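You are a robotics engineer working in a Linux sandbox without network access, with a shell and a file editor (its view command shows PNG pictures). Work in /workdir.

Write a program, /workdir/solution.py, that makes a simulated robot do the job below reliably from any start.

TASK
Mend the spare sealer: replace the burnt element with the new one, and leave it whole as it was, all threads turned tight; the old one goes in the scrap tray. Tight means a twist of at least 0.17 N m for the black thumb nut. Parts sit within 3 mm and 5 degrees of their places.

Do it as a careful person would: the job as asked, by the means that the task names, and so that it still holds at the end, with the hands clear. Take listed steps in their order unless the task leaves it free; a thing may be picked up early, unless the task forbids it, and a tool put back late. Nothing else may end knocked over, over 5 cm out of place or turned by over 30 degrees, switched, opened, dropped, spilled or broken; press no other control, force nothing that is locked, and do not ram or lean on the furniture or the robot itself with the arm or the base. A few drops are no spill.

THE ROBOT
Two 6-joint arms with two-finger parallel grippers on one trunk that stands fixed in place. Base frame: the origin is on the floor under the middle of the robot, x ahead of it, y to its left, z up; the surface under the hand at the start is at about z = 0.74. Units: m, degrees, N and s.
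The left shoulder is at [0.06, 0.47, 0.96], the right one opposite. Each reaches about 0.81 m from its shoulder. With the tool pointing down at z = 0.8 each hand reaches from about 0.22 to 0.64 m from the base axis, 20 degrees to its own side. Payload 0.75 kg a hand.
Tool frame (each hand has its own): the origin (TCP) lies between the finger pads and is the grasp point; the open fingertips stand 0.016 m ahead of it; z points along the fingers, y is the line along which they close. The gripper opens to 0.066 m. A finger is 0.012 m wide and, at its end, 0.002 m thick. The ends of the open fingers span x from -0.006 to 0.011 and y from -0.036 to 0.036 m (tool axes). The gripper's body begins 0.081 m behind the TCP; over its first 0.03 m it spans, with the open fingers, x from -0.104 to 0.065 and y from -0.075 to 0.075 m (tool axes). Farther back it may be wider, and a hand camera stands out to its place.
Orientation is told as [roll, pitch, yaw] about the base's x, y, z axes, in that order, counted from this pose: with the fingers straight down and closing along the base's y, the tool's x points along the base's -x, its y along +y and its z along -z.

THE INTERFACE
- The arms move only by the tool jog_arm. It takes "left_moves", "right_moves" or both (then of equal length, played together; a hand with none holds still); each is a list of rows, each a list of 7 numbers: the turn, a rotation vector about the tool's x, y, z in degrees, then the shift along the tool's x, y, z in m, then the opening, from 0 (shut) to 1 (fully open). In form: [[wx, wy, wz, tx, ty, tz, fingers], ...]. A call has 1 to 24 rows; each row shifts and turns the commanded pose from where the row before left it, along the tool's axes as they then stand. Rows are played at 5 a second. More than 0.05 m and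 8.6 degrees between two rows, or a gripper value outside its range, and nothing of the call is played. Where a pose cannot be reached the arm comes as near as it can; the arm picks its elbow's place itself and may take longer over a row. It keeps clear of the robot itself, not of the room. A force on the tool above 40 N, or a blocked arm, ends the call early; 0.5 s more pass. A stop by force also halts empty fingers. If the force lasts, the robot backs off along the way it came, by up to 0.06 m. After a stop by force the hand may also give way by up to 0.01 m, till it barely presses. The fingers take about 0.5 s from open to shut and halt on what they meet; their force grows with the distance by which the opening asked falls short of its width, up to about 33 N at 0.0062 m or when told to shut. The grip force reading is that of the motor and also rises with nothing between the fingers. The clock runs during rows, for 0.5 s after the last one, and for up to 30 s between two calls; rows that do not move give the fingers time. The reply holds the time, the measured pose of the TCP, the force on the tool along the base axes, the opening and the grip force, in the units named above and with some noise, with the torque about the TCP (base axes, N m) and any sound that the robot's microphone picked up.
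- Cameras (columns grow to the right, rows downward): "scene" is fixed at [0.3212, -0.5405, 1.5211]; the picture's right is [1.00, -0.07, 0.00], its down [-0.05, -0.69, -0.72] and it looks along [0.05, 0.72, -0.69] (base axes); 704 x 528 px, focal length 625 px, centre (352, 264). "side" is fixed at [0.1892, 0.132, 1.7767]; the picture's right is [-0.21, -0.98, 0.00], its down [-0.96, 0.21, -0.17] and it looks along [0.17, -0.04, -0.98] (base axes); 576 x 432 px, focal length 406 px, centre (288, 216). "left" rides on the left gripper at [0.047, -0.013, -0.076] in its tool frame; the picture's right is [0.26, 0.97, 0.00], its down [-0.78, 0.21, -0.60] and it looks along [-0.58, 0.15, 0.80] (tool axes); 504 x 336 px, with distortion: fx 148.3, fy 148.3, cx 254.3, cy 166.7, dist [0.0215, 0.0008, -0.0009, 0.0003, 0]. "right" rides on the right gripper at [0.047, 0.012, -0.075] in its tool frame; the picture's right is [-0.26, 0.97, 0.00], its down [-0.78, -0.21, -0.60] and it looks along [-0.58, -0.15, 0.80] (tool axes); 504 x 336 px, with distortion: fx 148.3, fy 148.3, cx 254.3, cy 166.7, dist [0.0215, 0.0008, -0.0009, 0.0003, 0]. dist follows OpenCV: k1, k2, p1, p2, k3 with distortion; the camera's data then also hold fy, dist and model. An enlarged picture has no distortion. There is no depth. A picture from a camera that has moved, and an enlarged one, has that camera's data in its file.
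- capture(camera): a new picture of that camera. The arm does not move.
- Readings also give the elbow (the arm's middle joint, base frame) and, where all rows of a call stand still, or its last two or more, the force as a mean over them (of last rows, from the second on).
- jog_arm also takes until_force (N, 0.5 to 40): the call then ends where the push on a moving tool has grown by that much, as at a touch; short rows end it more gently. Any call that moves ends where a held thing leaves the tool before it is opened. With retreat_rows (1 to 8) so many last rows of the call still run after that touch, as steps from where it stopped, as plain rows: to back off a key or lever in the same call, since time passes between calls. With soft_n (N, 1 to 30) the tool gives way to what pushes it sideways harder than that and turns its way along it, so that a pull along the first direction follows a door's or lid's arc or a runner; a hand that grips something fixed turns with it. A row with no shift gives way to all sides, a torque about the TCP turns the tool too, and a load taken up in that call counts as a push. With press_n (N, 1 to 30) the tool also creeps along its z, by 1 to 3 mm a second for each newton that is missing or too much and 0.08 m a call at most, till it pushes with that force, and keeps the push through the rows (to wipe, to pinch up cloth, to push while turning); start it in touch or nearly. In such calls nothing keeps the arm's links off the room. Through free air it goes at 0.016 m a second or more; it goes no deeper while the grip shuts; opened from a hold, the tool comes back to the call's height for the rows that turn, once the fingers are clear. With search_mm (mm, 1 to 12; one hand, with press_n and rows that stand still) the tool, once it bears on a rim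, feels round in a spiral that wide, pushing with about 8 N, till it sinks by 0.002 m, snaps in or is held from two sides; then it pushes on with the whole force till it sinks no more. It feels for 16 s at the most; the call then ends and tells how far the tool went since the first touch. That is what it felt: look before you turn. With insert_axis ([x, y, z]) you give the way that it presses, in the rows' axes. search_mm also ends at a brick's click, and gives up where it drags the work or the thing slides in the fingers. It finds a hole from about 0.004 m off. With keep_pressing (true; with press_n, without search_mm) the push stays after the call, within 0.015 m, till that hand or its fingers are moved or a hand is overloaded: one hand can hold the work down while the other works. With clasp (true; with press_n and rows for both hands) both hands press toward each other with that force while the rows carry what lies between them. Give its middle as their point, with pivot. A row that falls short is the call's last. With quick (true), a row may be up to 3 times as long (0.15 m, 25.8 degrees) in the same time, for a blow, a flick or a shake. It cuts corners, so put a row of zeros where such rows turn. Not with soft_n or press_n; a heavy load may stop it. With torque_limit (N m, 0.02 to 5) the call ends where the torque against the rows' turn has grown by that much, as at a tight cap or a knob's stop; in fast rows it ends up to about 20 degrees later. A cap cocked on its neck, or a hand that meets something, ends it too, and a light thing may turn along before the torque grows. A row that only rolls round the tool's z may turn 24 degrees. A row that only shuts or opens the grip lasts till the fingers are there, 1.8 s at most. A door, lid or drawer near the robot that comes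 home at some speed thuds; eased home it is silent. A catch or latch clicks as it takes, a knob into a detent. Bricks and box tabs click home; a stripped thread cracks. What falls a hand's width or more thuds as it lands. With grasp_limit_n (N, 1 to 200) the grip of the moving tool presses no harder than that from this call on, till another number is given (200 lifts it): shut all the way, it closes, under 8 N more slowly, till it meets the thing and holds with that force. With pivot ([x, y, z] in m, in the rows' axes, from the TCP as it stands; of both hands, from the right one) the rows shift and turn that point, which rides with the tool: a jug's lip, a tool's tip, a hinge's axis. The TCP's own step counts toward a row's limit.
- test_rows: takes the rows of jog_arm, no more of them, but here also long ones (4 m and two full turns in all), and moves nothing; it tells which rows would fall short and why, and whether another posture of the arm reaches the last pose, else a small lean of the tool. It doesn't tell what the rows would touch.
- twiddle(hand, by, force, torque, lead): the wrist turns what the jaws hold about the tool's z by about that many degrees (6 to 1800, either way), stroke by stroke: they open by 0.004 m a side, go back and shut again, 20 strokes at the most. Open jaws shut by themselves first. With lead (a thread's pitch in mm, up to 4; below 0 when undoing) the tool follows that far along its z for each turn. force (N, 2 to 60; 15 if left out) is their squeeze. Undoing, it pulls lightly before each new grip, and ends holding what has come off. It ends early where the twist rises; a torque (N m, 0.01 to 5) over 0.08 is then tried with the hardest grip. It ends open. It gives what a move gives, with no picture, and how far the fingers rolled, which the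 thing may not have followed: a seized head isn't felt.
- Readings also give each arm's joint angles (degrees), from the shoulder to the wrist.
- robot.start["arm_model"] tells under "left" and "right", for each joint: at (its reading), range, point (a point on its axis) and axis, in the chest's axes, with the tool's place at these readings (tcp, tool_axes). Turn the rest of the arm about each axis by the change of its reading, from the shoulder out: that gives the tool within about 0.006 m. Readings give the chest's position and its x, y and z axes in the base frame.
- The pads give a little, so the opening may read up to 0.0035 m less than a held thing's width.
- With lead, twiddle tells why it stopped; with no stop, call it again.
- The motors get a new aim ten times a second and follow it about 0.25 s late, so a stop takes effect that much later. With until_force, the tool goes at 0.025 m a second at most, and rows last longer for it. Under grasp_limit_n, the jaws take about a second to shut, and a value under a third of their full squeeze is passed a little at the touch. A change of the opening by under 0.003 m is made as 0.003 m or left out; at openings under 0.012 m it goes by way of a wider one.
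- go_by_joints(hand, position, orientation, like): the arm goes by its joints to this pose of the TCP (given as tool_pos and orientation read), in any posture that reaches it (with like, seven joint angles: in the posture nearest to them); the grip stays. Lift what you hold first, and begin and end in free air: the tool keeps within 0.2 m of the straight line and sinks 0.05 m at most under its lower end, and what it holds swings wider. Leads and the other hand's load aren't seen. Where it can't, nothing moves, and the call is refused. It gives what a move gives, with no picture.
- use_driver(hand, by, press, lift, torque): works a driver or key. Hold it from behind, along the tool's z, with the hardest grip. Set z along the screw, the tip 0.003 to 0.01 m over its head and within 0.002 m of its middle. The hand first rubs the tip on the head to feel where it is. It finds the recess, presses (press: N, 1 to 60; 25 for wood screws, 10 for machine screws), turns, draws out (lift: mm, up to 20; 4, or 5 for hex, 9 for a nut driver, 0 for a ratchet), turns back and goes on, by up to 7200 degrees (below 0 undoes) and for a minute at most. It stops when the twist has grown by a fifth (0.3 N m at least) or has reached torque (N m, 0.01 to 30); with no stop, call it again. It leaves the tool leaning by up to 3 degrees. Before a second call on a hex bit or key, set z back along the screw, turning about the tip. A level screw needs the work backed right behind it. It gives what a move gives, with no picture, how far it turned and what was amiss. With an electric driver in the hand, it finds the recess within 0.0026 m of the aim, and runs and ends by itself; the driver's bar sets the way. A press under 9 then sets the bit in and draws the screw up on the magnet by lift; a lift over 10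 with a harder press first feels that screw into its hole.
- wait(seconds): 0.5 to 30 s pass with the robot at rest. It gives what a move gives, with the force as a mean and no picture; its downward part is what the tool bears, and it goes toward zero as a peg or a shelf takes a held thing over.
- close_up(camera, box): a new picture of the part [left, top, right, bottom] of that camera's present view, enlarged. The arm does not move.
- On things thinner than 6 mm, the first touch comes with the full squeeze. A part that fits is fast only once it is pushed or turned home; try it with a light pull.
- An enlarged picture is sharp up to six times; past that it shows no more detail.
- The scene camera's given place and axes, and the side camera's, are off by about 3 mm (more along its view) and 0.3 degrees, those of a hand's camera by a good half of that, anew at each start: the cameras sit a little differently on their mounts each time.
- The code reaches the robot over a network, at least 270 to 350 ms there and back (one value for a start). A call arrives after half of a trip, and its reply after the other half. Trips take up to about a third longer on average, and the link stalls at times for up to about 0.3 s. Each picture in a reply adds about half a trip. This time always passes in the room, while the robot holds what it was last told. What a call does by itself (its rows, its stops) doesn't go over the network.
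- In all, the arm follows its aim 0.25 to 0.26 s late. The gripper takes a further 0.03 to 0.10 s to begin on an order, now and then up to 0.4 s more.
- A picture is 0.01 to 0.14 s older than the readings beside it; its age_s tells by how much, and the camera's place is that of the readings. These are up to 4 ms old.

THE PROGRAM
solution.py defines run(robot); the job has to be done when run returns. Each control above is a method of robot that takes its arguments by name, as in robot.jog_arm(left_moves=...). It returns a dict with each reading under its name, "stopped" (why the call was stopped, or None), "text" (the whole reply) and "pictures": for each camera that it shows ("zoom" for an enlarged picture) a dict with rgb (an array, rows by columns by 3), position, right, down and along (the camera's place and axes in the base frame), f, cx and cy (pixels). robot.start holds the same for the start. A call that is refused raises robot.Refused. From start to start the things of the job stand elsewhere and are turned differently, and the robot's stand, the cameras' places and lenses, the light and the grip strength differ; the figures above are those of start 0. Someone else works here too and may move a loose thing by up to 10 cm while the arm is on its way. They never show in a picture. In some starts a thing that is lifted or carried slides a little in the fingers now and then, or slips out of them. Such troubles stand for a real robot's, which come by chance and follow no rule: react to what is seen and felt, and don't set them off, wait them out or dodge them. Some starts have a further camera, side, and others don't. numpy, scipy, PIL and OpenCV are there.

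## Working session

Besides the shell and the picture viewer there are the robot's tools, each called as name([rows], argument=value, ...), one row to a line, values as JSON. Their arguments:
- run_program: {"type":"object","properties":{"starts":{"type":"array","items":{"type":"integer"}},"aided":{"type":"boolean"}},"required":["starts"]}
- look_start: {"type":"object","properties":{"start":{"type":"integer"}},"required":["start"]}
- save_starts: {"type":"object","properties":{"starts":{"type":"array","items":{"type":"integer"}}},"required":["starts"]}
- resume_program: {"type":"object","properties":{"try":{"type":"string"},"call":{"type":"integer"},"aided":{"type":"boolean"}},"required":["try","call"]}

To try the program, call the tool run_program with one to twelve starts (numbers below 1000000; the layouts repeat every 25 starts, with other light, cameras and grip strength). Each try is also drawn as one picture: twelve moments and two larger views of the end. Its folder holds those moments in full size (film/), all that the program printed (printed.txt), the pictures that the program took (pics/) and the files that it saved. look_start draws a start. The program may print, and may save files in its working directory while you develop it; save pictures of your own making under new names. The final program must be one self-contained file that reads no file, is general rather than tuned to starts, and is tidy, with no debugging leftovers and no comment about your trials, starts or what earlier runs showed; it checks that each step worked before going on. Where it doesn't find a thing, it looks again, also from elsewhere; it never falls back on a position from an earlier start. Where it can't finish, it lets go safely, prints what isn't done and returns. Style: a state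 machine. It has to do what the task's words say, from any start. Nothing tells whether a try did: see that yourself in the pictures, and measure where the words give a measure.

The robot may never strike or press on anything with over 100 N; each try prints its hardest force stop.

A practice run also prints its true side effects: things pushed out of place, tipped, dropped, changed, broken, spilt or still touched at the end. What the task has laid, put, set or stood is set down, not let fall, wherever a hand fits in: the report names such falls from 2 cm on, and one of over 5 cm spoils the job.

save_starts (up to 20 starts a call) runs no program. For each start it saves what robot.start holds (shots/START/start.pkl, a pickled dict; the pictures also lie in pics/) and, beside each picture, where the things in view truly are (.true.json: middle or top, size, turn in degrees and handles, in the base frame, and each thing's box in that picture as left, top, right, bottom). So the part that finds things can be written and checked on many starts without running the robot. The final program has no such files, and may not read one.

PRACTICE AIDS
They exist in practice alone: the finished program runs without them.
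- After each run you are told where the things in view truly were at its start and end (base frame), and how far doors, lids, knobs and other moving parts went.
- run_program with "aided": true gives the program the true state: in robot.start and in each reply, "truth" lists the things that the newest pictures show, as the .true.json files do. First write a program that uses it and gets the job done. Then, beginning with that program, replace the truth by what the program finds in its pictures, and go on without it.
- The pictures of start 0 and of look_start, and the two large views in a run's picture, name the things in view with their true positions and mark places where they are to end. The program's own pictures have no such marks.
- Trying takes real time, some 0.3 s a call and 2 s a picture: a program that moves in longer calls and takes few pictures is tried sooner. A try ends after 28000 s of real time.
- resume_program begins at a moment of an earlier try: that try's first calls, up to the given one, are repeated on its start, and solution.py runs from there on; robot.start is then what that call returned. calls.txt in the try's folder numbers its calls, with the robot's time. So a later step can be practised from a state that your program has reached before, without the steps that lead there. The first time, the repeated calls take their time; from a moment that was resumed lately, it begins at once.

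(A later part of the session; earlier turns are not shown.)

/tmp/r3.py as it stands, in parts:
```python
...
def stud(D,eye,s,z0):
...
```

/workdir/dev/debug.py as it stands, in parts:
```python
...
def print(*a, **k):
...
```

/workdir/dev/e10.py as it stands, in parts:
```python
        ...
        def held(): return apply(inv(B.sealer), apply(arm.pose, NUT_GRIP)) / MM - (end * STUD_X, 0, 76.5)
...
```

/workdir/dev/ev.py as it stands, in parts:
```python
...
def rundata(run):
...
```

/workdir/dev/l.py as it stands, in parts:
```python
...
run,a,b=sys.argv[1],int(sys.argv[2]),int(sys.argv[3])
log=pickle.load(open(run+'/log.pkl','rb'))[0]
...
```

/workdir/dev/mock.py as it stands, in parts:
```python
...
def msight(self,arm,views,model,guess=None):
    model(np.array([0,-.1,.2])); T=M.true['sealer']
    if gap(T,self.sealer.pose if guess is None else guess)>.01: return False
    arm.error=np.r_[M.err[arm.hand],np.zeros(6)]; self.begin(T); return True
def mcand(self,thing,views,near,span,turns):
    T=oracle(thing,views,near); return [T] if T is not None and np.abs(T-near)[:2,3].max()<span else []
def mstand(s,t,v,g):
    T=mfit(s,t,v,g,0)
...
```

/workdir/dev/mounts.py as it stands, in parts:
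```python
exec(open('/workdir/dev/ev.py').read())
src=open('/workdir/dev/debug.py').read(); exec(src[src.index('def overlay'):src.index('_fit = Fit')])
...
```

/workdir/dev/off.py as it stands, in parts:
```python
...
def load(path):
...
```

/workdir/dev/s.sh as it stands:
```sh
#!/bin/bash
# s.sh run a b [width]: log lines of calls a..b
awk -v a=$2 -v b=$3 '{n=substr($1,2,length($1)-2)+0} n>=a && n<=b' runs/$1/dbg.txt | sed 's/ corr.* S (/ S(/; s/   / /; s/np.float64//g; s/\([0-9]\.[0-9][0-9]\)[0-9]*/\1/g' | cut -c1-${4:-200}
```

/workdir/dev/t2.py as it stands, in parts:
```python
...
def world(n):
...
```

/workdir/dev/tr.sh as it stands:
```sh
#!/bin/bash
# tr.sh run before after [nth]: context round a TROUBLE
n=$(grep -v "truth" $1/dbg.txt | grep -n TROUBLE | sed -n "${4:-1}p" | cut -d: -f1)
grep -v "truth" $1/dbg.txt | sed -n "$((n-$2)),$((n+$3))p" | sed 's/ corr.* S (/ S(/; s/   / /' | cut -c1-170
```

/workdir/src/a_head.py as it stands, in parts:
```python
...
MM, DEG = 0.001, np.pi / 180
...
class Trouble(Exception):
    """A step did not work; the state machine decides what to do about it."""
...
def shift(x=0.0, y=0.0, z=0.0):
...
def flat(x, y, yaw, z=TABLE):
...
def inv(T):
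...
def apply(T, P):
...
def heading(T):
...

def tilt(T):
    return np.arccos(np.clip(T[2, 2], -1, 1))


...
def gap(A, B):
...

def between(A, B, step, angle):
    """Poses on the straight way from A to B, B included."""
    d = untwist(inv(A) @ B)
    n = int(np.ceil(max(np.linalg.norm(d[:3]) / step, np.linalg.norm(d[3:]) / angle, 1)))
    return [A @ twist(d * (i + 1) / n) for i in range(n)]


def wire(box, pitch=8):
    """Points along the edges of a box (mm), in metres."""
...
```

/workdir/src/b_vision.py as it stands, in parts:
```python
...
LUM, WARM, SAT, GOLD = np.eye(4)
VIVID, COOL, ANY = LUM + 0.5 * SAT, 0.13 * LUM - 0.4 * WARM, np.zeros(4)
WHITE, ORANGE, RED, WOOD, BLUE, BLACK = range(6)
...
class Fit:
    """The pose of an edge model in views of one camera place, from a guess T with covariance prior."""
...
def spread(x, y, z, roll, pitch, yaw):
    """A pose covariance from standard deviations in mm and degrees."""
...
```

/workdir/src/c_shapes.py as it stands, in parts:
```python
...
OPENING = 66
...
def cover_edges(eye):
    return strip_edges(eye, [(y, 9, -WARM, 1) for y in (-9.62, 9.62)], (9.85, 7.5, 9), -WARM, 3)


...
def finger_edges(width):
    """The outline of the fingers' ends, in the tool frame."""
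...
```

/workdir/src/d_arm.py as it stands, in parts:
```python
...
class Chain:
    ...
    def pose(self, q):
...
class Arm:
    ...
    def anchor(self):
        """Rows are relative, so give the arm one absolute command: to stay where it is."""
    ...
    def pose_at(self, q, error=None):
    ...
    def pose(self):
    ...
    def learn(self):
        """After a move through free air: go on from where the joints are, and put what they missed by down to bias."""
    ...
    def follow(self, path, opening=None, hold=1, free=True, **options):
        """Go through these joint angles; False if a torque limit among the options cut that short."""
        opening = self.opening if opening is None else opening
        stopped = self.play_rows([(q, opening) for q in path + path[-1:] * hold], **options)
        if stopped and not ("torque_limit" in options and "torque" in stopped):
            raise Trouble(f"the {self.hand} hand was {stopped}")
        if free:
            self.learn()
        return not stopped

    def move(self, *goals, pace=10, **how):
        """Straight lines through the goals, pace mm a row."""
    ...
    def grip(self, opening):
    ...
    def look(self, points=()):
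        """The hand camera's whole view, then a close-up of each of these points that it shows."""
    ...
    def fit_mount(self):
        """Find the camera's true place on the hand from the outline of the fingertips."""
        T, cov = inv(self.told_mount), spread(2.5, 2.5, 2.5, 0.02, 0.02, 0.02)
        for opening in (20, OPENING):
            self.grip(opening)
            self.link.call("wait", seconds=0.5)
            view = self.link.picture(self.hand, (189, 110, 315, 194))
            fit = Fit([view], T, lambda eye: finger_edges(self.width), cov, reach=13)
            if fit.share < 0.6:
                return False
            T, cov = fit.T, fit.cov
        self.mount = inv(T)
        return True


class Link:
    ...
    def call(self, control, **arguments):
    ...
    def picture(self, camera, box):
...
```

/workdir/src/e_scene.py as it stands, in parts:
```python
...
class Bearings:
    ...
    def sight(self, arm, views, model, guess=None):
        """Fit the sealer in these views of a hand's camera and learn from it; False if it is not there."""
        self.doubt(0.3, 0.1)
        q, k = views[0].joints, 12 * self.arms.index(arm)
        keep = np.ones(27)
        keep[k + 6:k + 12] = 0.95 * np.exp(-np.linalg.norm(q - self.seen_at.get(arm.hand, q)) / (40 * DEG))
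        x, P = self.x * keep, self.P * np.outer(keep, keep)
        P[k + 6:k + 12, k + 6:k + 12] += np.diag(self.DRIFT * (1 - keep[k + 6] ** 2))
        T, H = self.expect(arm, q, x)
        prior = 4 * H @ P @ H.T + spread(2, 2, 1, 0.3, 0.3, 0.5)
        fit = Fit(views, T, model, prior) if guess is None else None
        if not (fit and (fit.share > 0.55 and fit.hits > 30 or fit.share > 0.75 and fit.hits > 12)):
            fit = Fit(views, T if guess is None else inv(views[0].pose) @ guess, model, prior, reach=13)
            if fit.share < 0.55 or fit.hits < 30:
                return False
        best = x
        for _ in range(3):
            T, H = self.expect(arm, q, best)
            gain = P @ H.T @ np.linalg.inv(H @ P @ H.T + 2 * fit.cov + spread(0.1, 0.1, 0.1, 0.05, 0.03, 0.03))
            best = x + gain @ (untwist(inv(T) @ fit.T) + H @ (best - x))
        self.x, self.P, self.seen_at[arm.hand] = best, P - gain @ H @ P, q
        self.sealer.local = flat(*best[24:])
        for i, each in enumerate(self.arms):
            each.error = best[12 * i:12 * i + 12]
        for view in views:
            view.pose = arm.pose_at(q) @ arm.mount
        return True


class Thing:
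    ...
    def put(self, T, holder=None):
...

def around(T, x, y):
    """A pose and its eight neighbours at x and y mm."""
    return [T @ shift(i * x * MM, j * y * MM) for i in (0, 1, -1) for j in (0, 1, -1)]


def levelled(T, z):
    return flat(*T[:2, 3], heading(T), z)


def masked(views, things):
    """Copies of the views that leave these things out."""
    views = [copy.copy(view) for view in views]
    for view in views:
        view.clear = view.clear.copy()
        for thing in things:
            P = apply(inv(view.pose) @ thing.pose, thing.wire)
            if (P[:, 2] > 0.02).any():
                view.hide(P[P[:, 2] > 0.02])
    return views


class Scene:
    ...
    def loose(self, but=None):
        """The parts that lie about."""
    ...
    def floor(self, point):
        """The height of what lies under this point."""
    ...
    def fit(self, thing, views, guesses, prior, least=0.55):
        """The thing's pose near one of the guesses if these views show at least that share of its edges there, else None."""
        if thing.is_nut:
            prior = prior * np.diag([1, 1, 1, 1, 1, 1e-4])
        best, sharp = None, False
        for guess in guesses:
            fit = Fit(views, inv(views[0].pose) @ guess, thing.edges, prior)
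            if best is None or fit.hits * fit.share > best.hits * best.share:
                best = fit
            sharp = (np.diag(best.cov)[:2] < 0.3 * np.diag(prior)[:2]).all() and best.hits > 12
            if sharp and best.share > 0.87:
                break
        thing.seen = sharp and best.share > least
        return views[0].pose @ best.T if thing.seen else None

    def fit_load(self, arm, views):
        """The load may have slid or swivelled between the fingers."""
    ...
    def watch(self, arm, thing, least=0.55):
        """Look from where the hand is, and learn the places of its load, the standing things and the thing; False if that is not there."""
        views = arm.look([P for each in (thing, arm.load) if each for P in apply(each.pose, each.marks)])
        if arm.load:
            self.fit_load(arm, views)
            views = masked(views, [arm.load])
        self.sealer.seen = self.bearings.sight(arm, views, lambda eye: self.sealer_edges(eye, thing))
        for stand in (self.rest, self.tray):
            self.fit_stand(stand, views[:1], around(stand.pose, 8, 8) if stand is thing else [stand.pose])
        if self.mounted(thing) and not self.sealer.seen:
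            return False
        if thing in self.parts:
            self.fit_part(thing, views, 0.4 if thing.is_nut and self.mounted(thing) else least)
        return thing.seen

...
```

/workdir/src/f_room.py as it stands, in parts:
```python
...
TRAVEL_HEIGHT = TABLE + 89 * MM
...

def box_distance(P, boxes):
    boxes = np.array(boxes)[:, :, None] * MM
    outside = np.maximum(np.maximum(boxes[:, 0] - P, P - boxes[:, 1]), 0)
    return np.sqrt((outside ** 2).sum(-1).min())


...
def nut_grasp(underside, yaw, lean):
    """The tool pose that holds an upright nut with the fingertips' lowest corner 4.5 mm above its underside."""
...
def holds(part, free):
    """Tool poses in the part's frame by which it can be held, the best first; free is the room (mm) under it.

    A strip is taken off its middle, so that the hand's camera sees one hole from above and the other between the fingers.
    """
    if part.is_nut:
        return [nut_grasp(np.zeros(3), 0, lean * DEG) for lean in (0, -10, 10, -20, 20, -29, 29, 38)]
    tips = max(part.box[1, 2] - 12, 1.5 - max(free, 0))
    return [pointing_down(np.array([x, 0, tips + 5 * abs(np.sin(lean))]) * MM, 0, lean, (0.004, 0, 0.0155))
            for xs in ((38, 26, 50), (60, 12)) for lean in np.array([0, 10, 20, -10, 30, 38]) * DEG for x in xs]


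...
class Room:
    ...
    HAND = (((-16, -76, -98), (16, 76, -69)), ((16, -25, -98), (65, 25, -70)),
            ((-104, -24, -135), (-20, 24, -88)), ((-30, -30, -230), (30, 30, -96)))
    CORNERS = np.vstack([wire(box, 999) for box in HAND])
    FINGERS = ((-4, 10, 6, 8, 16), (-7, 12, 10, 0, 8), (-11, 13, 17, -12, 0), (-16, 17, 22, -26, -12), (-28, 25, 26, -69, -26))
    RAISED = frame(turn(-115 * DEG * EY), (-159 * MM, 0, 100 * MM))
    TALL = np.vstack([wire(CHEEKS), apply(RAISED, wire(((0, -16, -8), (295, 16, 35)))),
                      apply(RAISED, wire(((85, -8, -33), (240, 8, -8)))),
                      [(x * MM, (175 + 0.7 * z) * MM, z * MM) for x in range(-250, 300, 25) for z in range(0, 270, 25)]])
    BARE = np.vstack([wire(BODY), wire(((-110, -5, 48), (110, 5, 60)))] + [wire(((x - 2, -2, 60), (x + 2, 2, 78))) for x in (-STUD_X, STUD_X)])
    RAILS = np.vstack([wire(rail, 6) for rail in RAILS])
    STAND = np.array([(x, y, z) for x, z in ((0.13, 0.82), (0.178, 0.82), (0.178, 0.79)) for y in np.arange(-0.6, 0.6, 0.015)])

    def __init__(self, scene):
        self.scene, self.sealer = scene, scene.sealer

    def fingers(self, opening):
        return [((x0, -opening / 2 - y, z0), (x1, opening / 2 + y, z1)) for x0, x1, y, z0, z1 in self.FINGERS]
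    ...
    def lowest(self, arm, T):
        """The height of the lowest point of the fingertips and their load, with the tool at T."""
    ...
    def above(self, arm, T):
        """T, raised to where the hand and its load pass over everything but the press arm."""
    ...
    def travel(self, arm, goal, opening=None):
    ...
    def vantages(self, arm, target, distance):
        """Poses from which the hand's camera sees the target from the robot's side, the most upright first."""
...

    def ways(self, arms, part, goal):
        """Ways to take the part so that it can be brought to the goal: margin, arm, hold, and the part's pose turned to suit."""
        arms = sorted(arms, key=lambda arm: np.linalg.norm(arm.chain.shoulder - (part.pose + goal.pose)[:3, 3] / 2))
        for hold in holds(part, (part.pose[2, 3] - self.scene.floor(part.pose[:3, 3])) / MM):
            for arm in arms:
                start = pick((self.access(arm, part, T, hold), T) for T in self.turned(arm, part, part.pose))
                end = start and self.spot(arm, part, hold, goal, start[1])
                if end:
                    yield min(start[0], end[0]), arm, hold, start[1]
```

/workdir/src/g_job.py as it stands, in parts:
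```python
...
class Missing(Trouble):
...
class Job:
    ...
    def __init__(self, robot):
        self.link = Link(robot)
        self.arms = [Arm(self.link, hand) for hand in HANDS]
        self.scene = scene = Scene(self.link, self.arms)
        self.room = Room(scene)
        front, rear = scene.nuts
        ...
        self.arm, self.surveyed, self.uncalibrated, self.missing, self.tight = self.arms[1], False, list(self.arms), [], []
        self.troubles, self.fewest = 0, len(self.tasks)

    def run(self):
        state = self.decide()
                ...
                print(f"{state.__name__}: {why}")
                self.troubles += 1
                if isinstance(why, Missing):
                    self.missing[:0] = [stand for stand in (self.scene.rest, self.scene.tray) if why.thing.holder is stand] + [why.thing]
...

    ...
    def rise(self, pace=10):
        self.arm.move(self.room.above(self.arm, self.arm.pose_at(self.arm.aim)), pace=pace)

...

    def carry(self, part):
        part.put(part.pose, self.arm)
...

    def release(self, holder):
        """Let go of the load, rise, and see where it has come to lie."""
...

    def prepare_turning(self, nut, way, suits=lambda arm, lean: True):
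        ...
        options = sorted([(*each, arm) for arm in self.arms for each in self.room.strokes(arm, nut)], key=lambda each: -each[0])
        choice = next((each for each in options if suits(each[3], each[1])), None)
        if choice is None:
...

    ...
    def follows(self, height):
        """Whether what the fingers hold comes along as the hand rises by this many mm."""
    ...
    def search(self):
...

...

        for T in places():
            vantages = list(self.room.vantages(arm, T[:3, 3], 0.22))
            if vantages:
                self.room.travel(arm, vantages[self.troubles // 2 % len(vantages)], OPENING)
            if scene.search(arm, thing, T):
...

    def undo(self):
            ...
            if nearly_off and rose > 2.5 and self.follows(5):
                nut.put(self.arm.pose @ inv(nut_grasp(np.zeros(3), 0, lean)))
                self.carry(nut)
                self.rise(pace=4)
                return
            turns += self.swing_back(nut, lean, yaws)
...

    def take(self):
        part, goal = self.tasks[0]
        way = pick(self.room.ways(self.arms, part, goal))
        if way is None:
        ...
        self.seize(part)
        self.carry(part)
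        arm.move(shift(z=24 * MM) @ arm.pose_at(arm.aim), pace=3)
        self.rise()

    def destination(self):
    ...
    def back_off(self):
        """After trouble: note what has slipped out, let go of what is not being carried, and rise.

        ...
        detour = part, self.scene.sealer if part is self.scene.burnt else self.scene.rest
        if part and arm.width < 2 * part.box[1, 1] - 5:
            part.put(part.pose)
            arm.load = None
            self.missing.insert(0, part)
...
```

```bash
cd /workdir && cat > /tmp/h.py <<'E'
exec(open('/workdir/dev/t2.py').read())
J=world(0); ch={a.hand:a.chain for a in J.arms}; out=[]
for run in sorted(glob.glob('runs/02[12]_*')):
    L=pickle.load(open(run+'/log.pkl','rb'))[2]
    m=sorted([gap(ch[h].pose(q),ch[h].pose(aim))/MM for h,free,q,c,w,aim in L if free]); out.append(f'{run[14:]}:{np.array(m[-2:])}')
print(*out)
E
python /tmp/h.py; dev/s.sh 022_start25 333 345 230; dev/s.sh 022_start25 383 400 230;  python dev/l.py runs/022_start25 333 337; python dev/l.py runs/022_start25 383 388;  python dev/l.py runs/022_start34 339 344;  ls runs/022_start25/film; python dev/ov.py 1.2 2 022_start25 burnt:392:0 burnt:410:0
```

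```text
0:[5.3 7.2] 1:[8.2 9.7] 10:[5.7 6.1] 11:[5.  5.8] 2:[10.5 16.1] 3:[13.3 14.9] 4:[ 5.8 10.3] 5:[7.4 9.7] 6:[5.6 6.5] 7:[4.6 4.8] 8:[0.9 0.9] 9:[ 6.5 11.8] 25:[4.5 5. ] 26:[4.1 4.5] 27:[ 9.5 10.6] 28:[7.  7.1] 29:[5.1 6. ] 30:[5.6 8. ] 31:[4.8 7.4] 32:[4.8 7.8] 33:[3.2 3.2] 34:[ 8.8 15. ] 35:[23.4 35.9] 36:[4.3 8.9]
[335] !! stopped in row 8 (left hand): the held thing left the tool; the commanded pose is now the measured one ['stopped in row 8 (left hand): the held thing left the tool; the commanded pose is now the measured one']
[336] TROUBLE the left hand was stopped in row 8 (left hand): the held thing left the tool; the commanded pose is now the measured one
[336] truth new (263.0 70.0 758.0) -90.0 0; cover (453.0 102.0 802.0) -94.0 0; nut (305.0 104.0 752.0) -37.0 0; nut (301.0 52.0 752.0) -88.0 0; bur (453.0 102.0 802.0) -94.0 0
[336] STATE back_off [('cover', 'strip rest')] t=676
[338] truth new (263.0 70.0 758.0) -90.0 0; cover (453.0 102.0 802.0) -94.0 0; nut (305.0 104.0 752.0) -37.0 0; nut (301.0 52.0 752.0) -88.0 0; bur (453.0 102.0 802.0) -94.0 0
[338] STATE search [('cover', 'strip rest')] t=680
[340] sight left True 0.63 237 S(456.7 109.3 -93.0)
[340] see cover  True 0.90 140 n0/1 moved (-0.1 0.6 -0.7 -2.0 0.2 0.1) sd (0.6 0.3 0.4) onS (-0.1 0.6 56.8)
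[343] sight left False 0.53 294 S(456.7 109.3 -93.0)
[343] see cover  True 0.84 234 n0/15 moved (0.2 -0.4 -0.0 0.8 0.0 0.1) sd (0.2 0.1 0.1) onS (0.1 0.2 56.8)
[343] truth new (263.0 70.0 758.0) -90.0 0; cover (453.0 103.0 802.0) -94.0 0; nut (305.0 104.0 752.0) -37.0 0; nut (301.0 52.0 752.0) -88.0 0; bur (453.0 103.0 802.0) -94.0 0
[343] STATE take [('cover', 'strip rest')] t=684
[385] truth new (263.0 70.0 758.0) -90.0 0; cover (346.0 40.0 761.0) -89.0 0; nut (305.0 104.0 752.0) -37.0 0; nut (301.0 52.0 752.0) -88.0 0; bur (453.0 103.0 802.0) -94.0 0
[385] STATE set_down [('burnt element', 'scrap tray')] t=740
[386] !! stopped in row 4 (left hand): the held thing left the tool; the commanded pose is now the measured one ['stopped in row 4 (left hand): the held thing left the tool; the commanded pose is now the measured one']
[387] TROUBLE the left hand was stopped in row 4 (left hand): the held thing left the tool; the commanded pose is now the measured one
[387] truth new (263.0 70.0 758.0) -90.0 0; cover (346.0 40.0 761.0) -89.0 0; nut (305.0 104.0 752.0) -37.0 0; nut (301.0 52.0 752.0) -88.0 0; bur (453.0 103.0 802.0) -94.0 0
[387] STATE back_off [('burnt element', 'scrap tray')] t=745
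[389] truth new (263.0 70.0 758.0) -90.0 0; cover (346.0 40.0 761.0) -89.0 0; nut (305.0 104.0 752.0) -37.0 0; nut (301.0 52.0 752.0) -88.0 0; bur (453.0 103.0 802.0) -94.0 0
[389] STATE search [('burnt element', 'scrap tray')] t=747
[391] sight left True 0.93 54 S(456.5 109.6 -92.9)
[391] see burnt element no guesses
[396] sight left True 0.99 150 S(456.5 109.5 -92.9)
[396] see burnt element  False 0.50 75 n2/8 moved (36.0 19.0 46.8 0.2 1.7 0.5) sd (1.5 0.8 2.2) onS (34.9 -113.9 48.8)
[399] sight left True 0.99 150 S(456.5 109.4 -92.9)
[399] track scrap tray True 0.83 29 moved (-0.4 2.6 -0.7) onS (16.4 120.1)
[399] see burnt element  False 0.42 107 n6/15 moved (-9.9 -1.2 0.4 0.0 -0.0 1.2) sd (1.2 0.2 0.4) onS (79.3 -90.9 2.4)
333 jog_arm l 5 op33 {} t 671.0 [455.7 135.6 811.1] [  0.7   0.2 -93.2] F [ 1.8 -0.4  3.3] T [0.16, 0.08, -0.12] w 32.8 0.1 
334 jog_arm l 2 op0 {} t 672.4 [454.5 136.6 809.2] [  0.6   0.3 -93. ] F [-5.1  3.4  2.5] T [-0.07, 0.07, -0.03] w 19.1 33.1 
335 jog_arm l 10 op0 {} t 675.1 [456.1 135.7 829.4] [  0.7   0.3 -93. ] F [ 1.1 -0.5  0.7] T [0.01, 0.11, 0.01] w 0.0 25.8 stopped in row 8 (left hand): the held thing left the tool; the commanded pose is now the measured one
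336 go_by_joints l 0  {'hand': 'left'} t 676.1 [456.6 135.3 829.4] [  0.9   0.2 -93. ] F [ 4.1 -3.8 -0.1] T [0.16, 0.08, 0.03] w 0.0 25.5 
337 jog_arm l 2 op10 {} t 677.8 [456.6 134.9 829.5] [  1.    0.1 -93. ] F [ 1.4 -1.5 -0.4] T [-0.1, -0.1, -0.03] w 9.9 0.1 
383 jog_arm l 2 op0 {} t 735.7 [454.5 136.1 807.9] [  1.1  -0.6 -93.4] F [-4.2  2.2  2.1] T [0.05, -0.13, 0.03] w 12.8 32.9 
384 jog_arm l 10 op0 {} t 738.5 [454.6 136.9 831.2] [  0.9  -0.6 -93.4] F [ 0.4  0.  -7.3] T [-0.12, -0.06, 0.09] w 12.8 33.4 
385 jog_arm l 3 op0 {} t 740.0 [454.1 137.  844.4] [  0.9  -0.6 -93.3] F [-0.7 -1.  -6.4] T [-0.13, -0.07, -0.06] w 12.8 33.3 
386 jog_arm l 7 op0 {} t 743.8 [536.8 120.7 875. ] [ 10.9  -0.8 -91.8] F [-4.5  4.3  0.3] T [-0.08, -0.14, -0.01] w 0.0 24.4 stopped in row 4 (left hand): the held thing left the tool; the commanded pose is now the measured one
387 go_by_joints l 0  {'hand': 'left'} t 744.8 [536.1 120.7 874.7] [ 10.7  -0.8 -91.8] F [-2.4  1.5 -1.9] T [0.0, -0.05, 0.05] w 0.0 24.4 
388 jog_arm l 2 op10 {} t 746.1 [536.4 121.2 875.5] [ 10.8  -0.6 -91.8] F [-7.   6.2 -3. ] T [-0.13, -0.04, -0.04] w 9.9 0.1 
339 jog_arm l 5 op33 {} t 700.5 [477.5 157.6 808.5] [  0.4   0.1 -78.9] F [-1.7  0.1  3.9] T [0.11, 0.1, 0.07] w 33.1 0.0 
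340 jog_arm l 2 op0 {} t 701.9 [477.  157.8 808.3] [  0.1   0.  -79.1] F [-4.5  2.2  3.6] T [0.06, -0.02, 0.05] w 19.1 33.0 
341 jog_arm l 10 op0 {} t 704.7 [476.7 158.4 831.8] [  0.2   0.2 -79. ] F [ 0.1 -0.6 -6.7] T [-0.02, -0.12, 0.1] w 19.1 32.8 
342 jog_arm l 3 op0 {} t 706.6 [478.2 157.4 845.5] [  0.3   0.1 -79. ] F [0.1 0.2 1.1] T [0.07, 0.02, 0.0] w 0.0 25.0 stopped in row 3 (left hand): the held thing left the tool; the commanded pose is now the measured one
343 go_by_joints l 0  {'hand': 'left'} t 707.7 [478.2 157.6 845.5] [  0.3   0.2 -79.1] F [-1.6  0.6 -0.5] T [0.05, 0.11, 0.04] w 0.0 24.3 
344 jog_arm l 2 op10 {} t 709.1 [478.3 157.7 845.6] [  0.3   0.2 -79.1] F [-1.3  1.2 -0.8] T [0.01, 0.13, 0.0] w 10.1 0.1 
00_0s.png
01_36s.png
02_82s.png
03_131s.png
04_186s.png
05_278s.png
06_434s.png
07_612s.png
08_799s.png
09_937s.png
10_1106s.png
11_1279s.png
```

View /tmp/a.png

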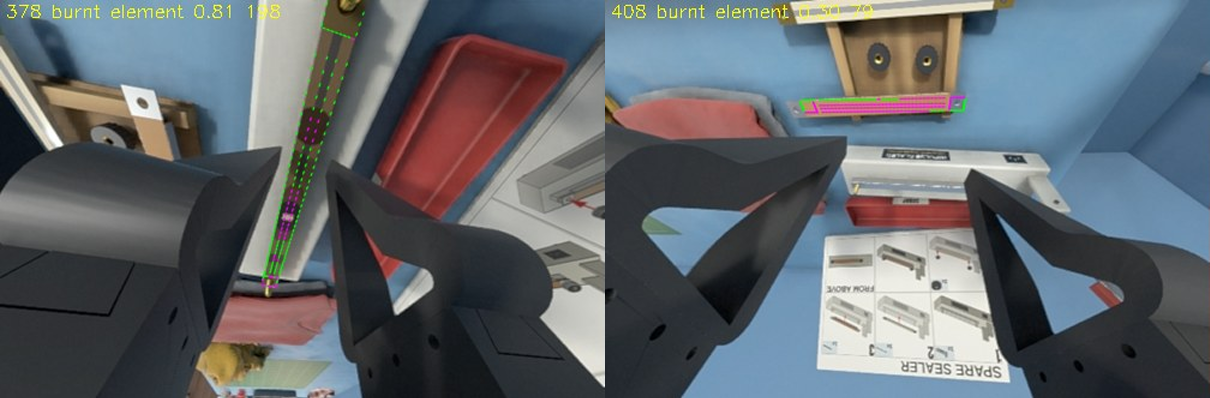

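```bash
cd /workdir && cat > dev/pic.py <<'E'
"""pic.py scale cols run n... [run n...] : raw pictures of these calls -> /tmp/a.png"""
exec(open('/workdir/dev/ev.py').read())
k,cols=float(sys.argv[1]),int(sys.argv[2]); I=[]
for a in sys.argv[3:]:
    if 'start' in a: run='runs/'+a; continue
    im=cv2.imread(rundata(run)[1][int(a)]); im=(255*(im/255)**.75).astype(np.uint8); im=cv2.resize(im,(int(504*k),int(336*k)),interpolation=cv2.INTER_CUBIC); cv2.putText(im,a,(4,14),0,.5,(0,255,255)); I.append(im)
I+=[0*I[0]]*(-len(I)%cols)
cv2.imwrite('/tmp/a.png',np.vstack([np.hstack(I[i:i+cols]) for i in range(0,len(I),cols)]))
E
python dev/pic.py 1.3 2 022_start25 391 393 394 396; python dev/l.py runs/022_start25 390 392; python dev/l.py runs/021_start6 540 640 | grep -B3 'left the tool' | cut -c1-140
```

```text
390 jog_arm l 15 op66 {} t 751.2 [ 496.   106.6 1004.2] [  0.  -21.1 -11.4] F [ 12.7 -12.4   2.2] T [0.12, 0.05, -0.09] w 66.1 0.1 
392 jog_arm l 21 op66 {} t 756.9 [ 222.5  518.8 1002. ] [ 0.9 -0.5  0. ] F [6.3 0.4 3.3] T [0.02, -0.12, 0.08] w 66.1 0.1 
562 jog_arm r 3 op33 {} t 965.4 [ 359.3 -100.7  782.9] [ 1.   1.7 79. ] F [ 0.5 -0.3  3. ] T [0.0, 0.07, 0.03] w 32.7 0.0 
563 jog_arm r 5 op33 {} t 967.3 [ 359.6 -100.4  768.4] [ 1.   1.7 79. ] F [0.8 0.5 4.3] T [-0.09, 0.17, 0.01] w 32.7 0.1 
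564 jog_arm r 2 op0 {} t 968.6 [ 360.  -100.4  768.2] [ 0.9  1.6 79. ] F [-0.9 -2.7  5.3] T [0.2, -0.03, 0.09] w 19.4 33.2 
565 jog_arm r 9 op0 {} t 972.0 [ 359.7 -100.6  791.7] [ 1.   2.  78.8] F [1.4 3.1 0.3] T [-0.17, 0.02, -0.05] w 0.0 25.6 stopped in row 9 (r
--
584 jog_arm r 2 op33 {} t 993.8 [ 357.8 -103.8  767.1] [ 1.1  5.5 77.8] F [-3.7 -4.   2.1] T [0.11, -0.08, 0.1] w 33.1 0.1 
585 jog_arm r 2 op33 {} t 995.1 [ 359.9 -102.6  767.6] [ 1.1  4.8 78. ] F [ 7.1 10.3 -6.3] T [0.0, -0.1, -0.02] w 33.1 0.2 
586 jog_arm r 2 op0 {} t 996.4 [ 359.9 -102.6  767.6] [ 1.1  4.8 78. ] F [6.1 8.5 0.1] T [0.06, 0.01, -0.13] w 19.4 32.5 
587 jog_arm r 10 op0 {} t 999.5 [ 360.1 -101.8  791. ] [ 1.4  4.9 78.1] F [1.6 2.6 1. ] T [-0.13, 0.05, -0.04] w 0.0 26.0 stopped in row 9 (
```

View /tmp/a.png

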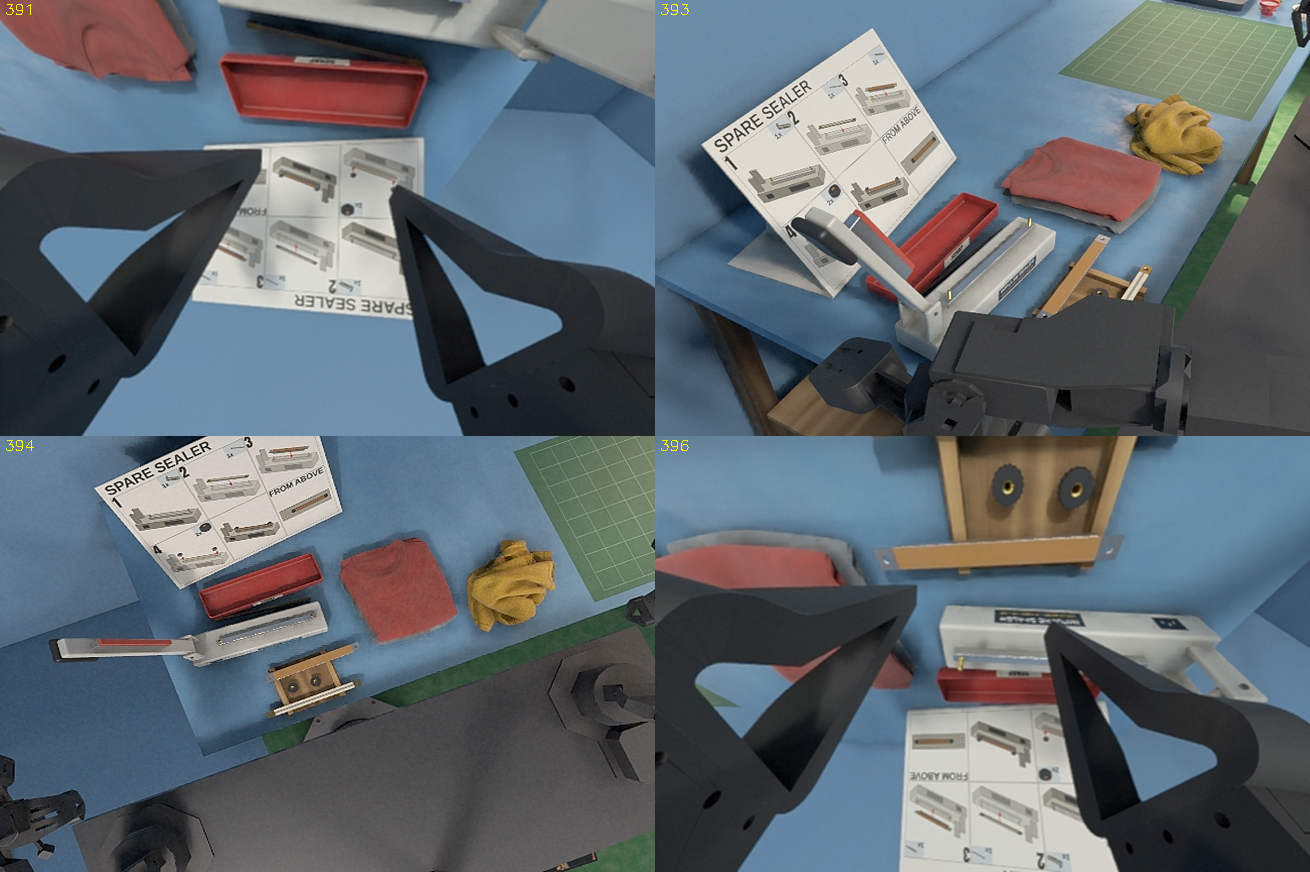

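```bash
cd /workdir && cat > /tmp/e.py <<'E'
from dev.ed import *
with Ed(B) as e:
    e.rep("VIVID, COOL, ANY = LUM + 0.5 * SAT, 0.13 * LUM - 0.4 * WARM, np.zeros(4)","COOL, ANY = 0.13 * LUM - 0.4 * WARM, np.zeros(4)")
with Ed(C) as e:
    e.s=e.s.replace("VIVID","ANY")
    e.rep("[(y, 9, -WARM, 1) for y in (-9.62, 9.62)]","[(y, 9, -1.5 * GOLD, 1) for y in (-9.62, 9.62)]")
with Ed(D) as e:
    e.cut('''        T, cov = inv(self.told_mount), spread(''','''        return True


class Link''','''        guesses, cov = [inv(T) for T in around(self.told_mount, 2, 2)], spread(2.5, 2.5, 2.5, 0.02, 0.02, 0.02)
        for opening in (20, OPENING):
            self.grip(opening)
            self.link.call("wait", seconds=0.5)
            view = self.link.picture(self.hand, (189, 110, 315, 194))
            fit = max((Fit([view], T, lambda eye: finger_edges(self.width), cov) for T in guesses), key=lambda each: each.share)
            if fit.share < 0.7:
                return False
            guesses, cov = [fit.T], fit.cov
        self.mount = inv(fit.T)
''')
    e.rep('''        if free:
            self.learn()''','''        if free and gap(self.pose, self.pose_at(self.aim)) > 22 * MM:
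            self.anchor()
            raise Trouble(f"the {self.hand} hand is held back")
        if free:
            self.learn()''')
with Ed(E) as e:
    e.cut('def around(T, x, y):','def masked(','')
    e.rep("fit.share > 0.55 and fit.hits > 30 or","fit.share > 0.55 and fit.hits > 30 or")
    e.rep("if fit.share < 0.55 or fit.hits < 30:","if fit.share < (0.45 if guess is None else 0.55) or fit.hits < 30:")
    e.rep('''        if thing.is_nut:
            views, turns = masked(views, [nut for nut in self.nuts if nut is not thing]), 0
        yaws = heading(near) + np.arange(-turns, turns + 1, 2) * DEG''','''        if thing in self.parts:
            views = masked(views, self.loose(thing) + [nut for nut in self.nuts if nut is not thing])
        yaws = heading(near) + (np.zeros(1) if thing.is_nut else np.arange(-turns, turns + 1, 2) * DEG)''')
with Ed(A) as e:
    e.rep('''def tilt(T):
    return np.arccos(np.clip(T[2, 2], -1, 1))
''','''def levelled(T, z):
    return flat(*T[:2, 3], heading(T), z)
''')
    e.rep('''def between(A''','''def around(T, x, y):
    """A pose and its eight neighbours at x and y mm."""
    return [T @ shift(i * x * MM, j * y * MM) for i in (0, 1, -1) for j in (0, 1, -1)]


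def between(A''')
with Ed(F) as e:
    e.rep("tips = max(part.box[1, 2] - 12, 1.5 - max(free, 0))","tips = 1.5 - np.clip(free, 0, 4)")
    e.rep('''one hole from above and the other between the fingers.
''','''one hole from above and the other between the fingers,
    and with the very fingertips, so that they do not clamp the bar under an element.
''')
    e.rep("wire(((-110, -5, 48), (110, 5, 60)))","wire(((-110, -6, 48), (110, 6, 60)))")
    e.rep("def ways(self, arms, part, goal):","def ways(self, arms, part, goal, attempt):")
    e.rep("for hold in holds(part, (part.pose[2, 3] - self.scene.floor(part.pose[:3, 3])) / MM):","for hold in varied(holds(part, (part.pose[2, 3] - self.scene.floor(part.pose[:3, 3])) / MM), attempt):")
    e.rep('''def box_distance''','''def varied(options, attempt):
    """The options with another one in front at every second attempt."""
    first = attempt // 2 % max(len(options), 1)
    return options[first:] + options[:first]


def box_distance''')
with Ed(G) as e:
    e.rep("self.troubles, self.fewest = 0, len(self.tasks)\n\n    def run","self.troubles, self.fewest, self.stuck = 0, len(self.tasks), False\n\n    def run")
    e.rep("                self.troubles += 1\n","                self.troubles, self.stuck = self.troubles + 1, state == self.back_off\n")
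    e.rep('''        self.arm.move(self.room.above(self.arm, self.arm.pose_at(self.arm.aim)), pace=pace)''','''        here = self.arm.pose_at(self.arm.aim)
        if self.room.lowest(self.arm, here) < TRAVEL_HEIGHT - 3 * MM:
            self.arm.move(self.room.above(self.arm, here), pace=pace)''')
    e.rep("next((each for each in options if suits","next((each for each in varied(options, self.troubles) if suits")
    e.rep('''            vantages = list(self.room.vantages(arm, T[:3, 3], 0.22))
            if vantages:
                self.room.travel(arm, vantages[self.troubles // 2 % len(vantages)], OPENING)''','''            for vantage in varied(list(self.room.vantages(arm, T[:3, 3], 0.22)), self.troubles)[:1]:
                self.room.travel(arm, vantage, OPENING)''')
    e.rep("self.room.ways(self.arms, part, goal)","self.room.ways(self.arms, part, goal, self.troubles)")
    e.rep('''        self.carry(part)
        arm.move(shift(z=24 * MM) @ arm.pose_at(arm.aim), pace=3)
        self.rise()
''','''        held = inv(arm.pose) @ part.pose
        if not self.follows(10):
            raise Missing(part, "free to be lifted")
        self.lift(part, held)
''')
    e.rep('''                nut.put(self.arm.pose @ inv(nut_grasp(np.zeros(3), 0, lean)))
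                self.carry(nut)
                self.rise(pace=4)
''','''                self.lift(nut, inv(nut_grasp(np.zeros(3), 0, lean)))
''')
    e.cut('    def carry(self, part):','    def release(','''    def lift(self, part, held):
        """Raise the part, whose pose in the tool frame is held, and see that neither end hangs down on a stud."""
        arm = self.arm
        arm.load, part.holder, part.local = part, arm, shift(y=-held[1, 3]) @ held
        self.rise(pace=3)
        self.scene.fit_load(arm, arm.look(apply(part.pose, part.marks)))
        self.rise(pace=3)

''')
    e.rep('''        if part and arm.width < 2 * part.box[1, 1] - 5:
            part.put(part.pose)
''','''        if part and (self.stuck or arm.width < 2 * part.box[1, 1] - 5):
            part.put(levelled(part.pose, self.scene.floor(part.pose[:3, 3])))
''')
    e.rep('''        """After trouble: note what has slipped out, let go of what is not being carried, and rise.''','''        """After trouble: note what has slipped out, let go of what is stuck or not being carried, and rise.''')
E
PYTHONPATH=. python /tmp/e.py; grep -n "tilt(" src/*.py; (Q=1 EV=slip timeout 500 python dev/mock.py 100:112 > /tmp/m1 & Q=1 timeout 500 python dev/mock.py 0:12 > /tmp/m2; wait; cat /tmp/m1 /tmp/m2); dev/tr.sh runs/022_start30 6 8 | cut -c1-150; dev/tr.sh runs/022_start36 4 8 | cut -c1-150
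```

```text
[653] see rear nut  True 0.83 40 n3/9 moved (-0.1 -0.1 -0.2 0.0 -0.2 0.0) sd (0.3 0.3 0.9) onS (-100.1 0.0 67.4)
[653] STATE take [('front nut', 'sealer')] t=1210
[659] sight right True 0.85 182 S(467.8 55.5 -90.5)
[659] see front nut  True 0.90 43 n0/1 moved (0.3 0.4 0.0 -0.0 -0.0 -0.0) sd (0.6 0.3 1.8) onS (87.7 -132.1 5.0)
[663] sight right True 0.80 155 S(467.5 56.0 -90.5)
[663] see front nut  False 0.02 1 n3/10 moved (-0.6 -7.6 0.0 0.0 -0.0 0.0) sd (2.4 0.9 2.7) onS (84.2 -138.6 5.0)
[663] TROUBLE the front nut is not where it was
[663] STATE back_off [('front nut', 'sealer')] t=1231
[665] STATE search [('front nut', 'sealer')] t=1237
[667] sight right True 0.83 161 S(467.4 55.5 -90.5)
[667] see strip rest  True 0.98 113 n0/1 moved (-0.4 0.7 -0.8 -0.0 0.0 0.1) sd (0.2 0.1 0.3) onS (66.8 -131.1 -0.8)
[667] STATE search [('front nut', 'sealer')] t=1240
[669] sight right True 0.85 147 S(467.4 55.5 -90.5)
[669] see front nut  True 0.96 23 n0/1 moved (-1.7 1.0 -3.7 -0.2 -1.8 0.0) sd (3.8 1.5 6.0) onS (44.7 -112.3 -1.7)
[671] sight right True 0.86 148 S(467.4 55.5 -90.5)
[739] see rear nut  True 0.78 38 n0/9 moved (0.4 0.6 -0.6 -0.2 -0.2 -0.0) sd (1.0 0.7 0.9) onS (-98.6 -1.9 66.5)
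[739] STATE take [('front nut', 'sealer')] t=1323
[742] sight right True 0.88 236 S(472.5 -93.2 -91.4)
[742] see front nut  False 0.20 10 n4/10 moved (6.6 1.0 0.1 -0.0 0.1 -0.0) sd (0.8 0.3 2.9) onS (-10.8 -129.4 5.1)
[742] TROUBLE the front nut is not where it was
[742] STATE back_off [('front nut', 'sealer')] t=1328
[744] STATE search [('front nut', 'sealer')] t=1332
[746] sight right True 0.78 124 S(472.0 -93.0 -91.4)
[746] see strip rest  True 0.90 90 n0/1 moved (-1.1 -1.8 -0.5 -0.1 0.1 -1.2) sd (0.2 0.2 0.3) onS (-40.6 -134.1 -0.5)
[746] STATE search [('front nut', 'sealer')] t=1334
[748] sight right True 0.78 124 S(471.8 -93.0 -91.5)
[748] see front nut  True 1.00 24 n0/1 moved (-1.4 1.3 -2.5 -0.2 -2.1 -0.0) sd (2.6 1.5 5.7) onS (-22.0 -138.1 -0.5)
[750] sight right True 0.77 123 S(471.8 -93.0 -91.5)
```

```bash
cd /workdir && ./mk.py
```

```text
(no output)
```

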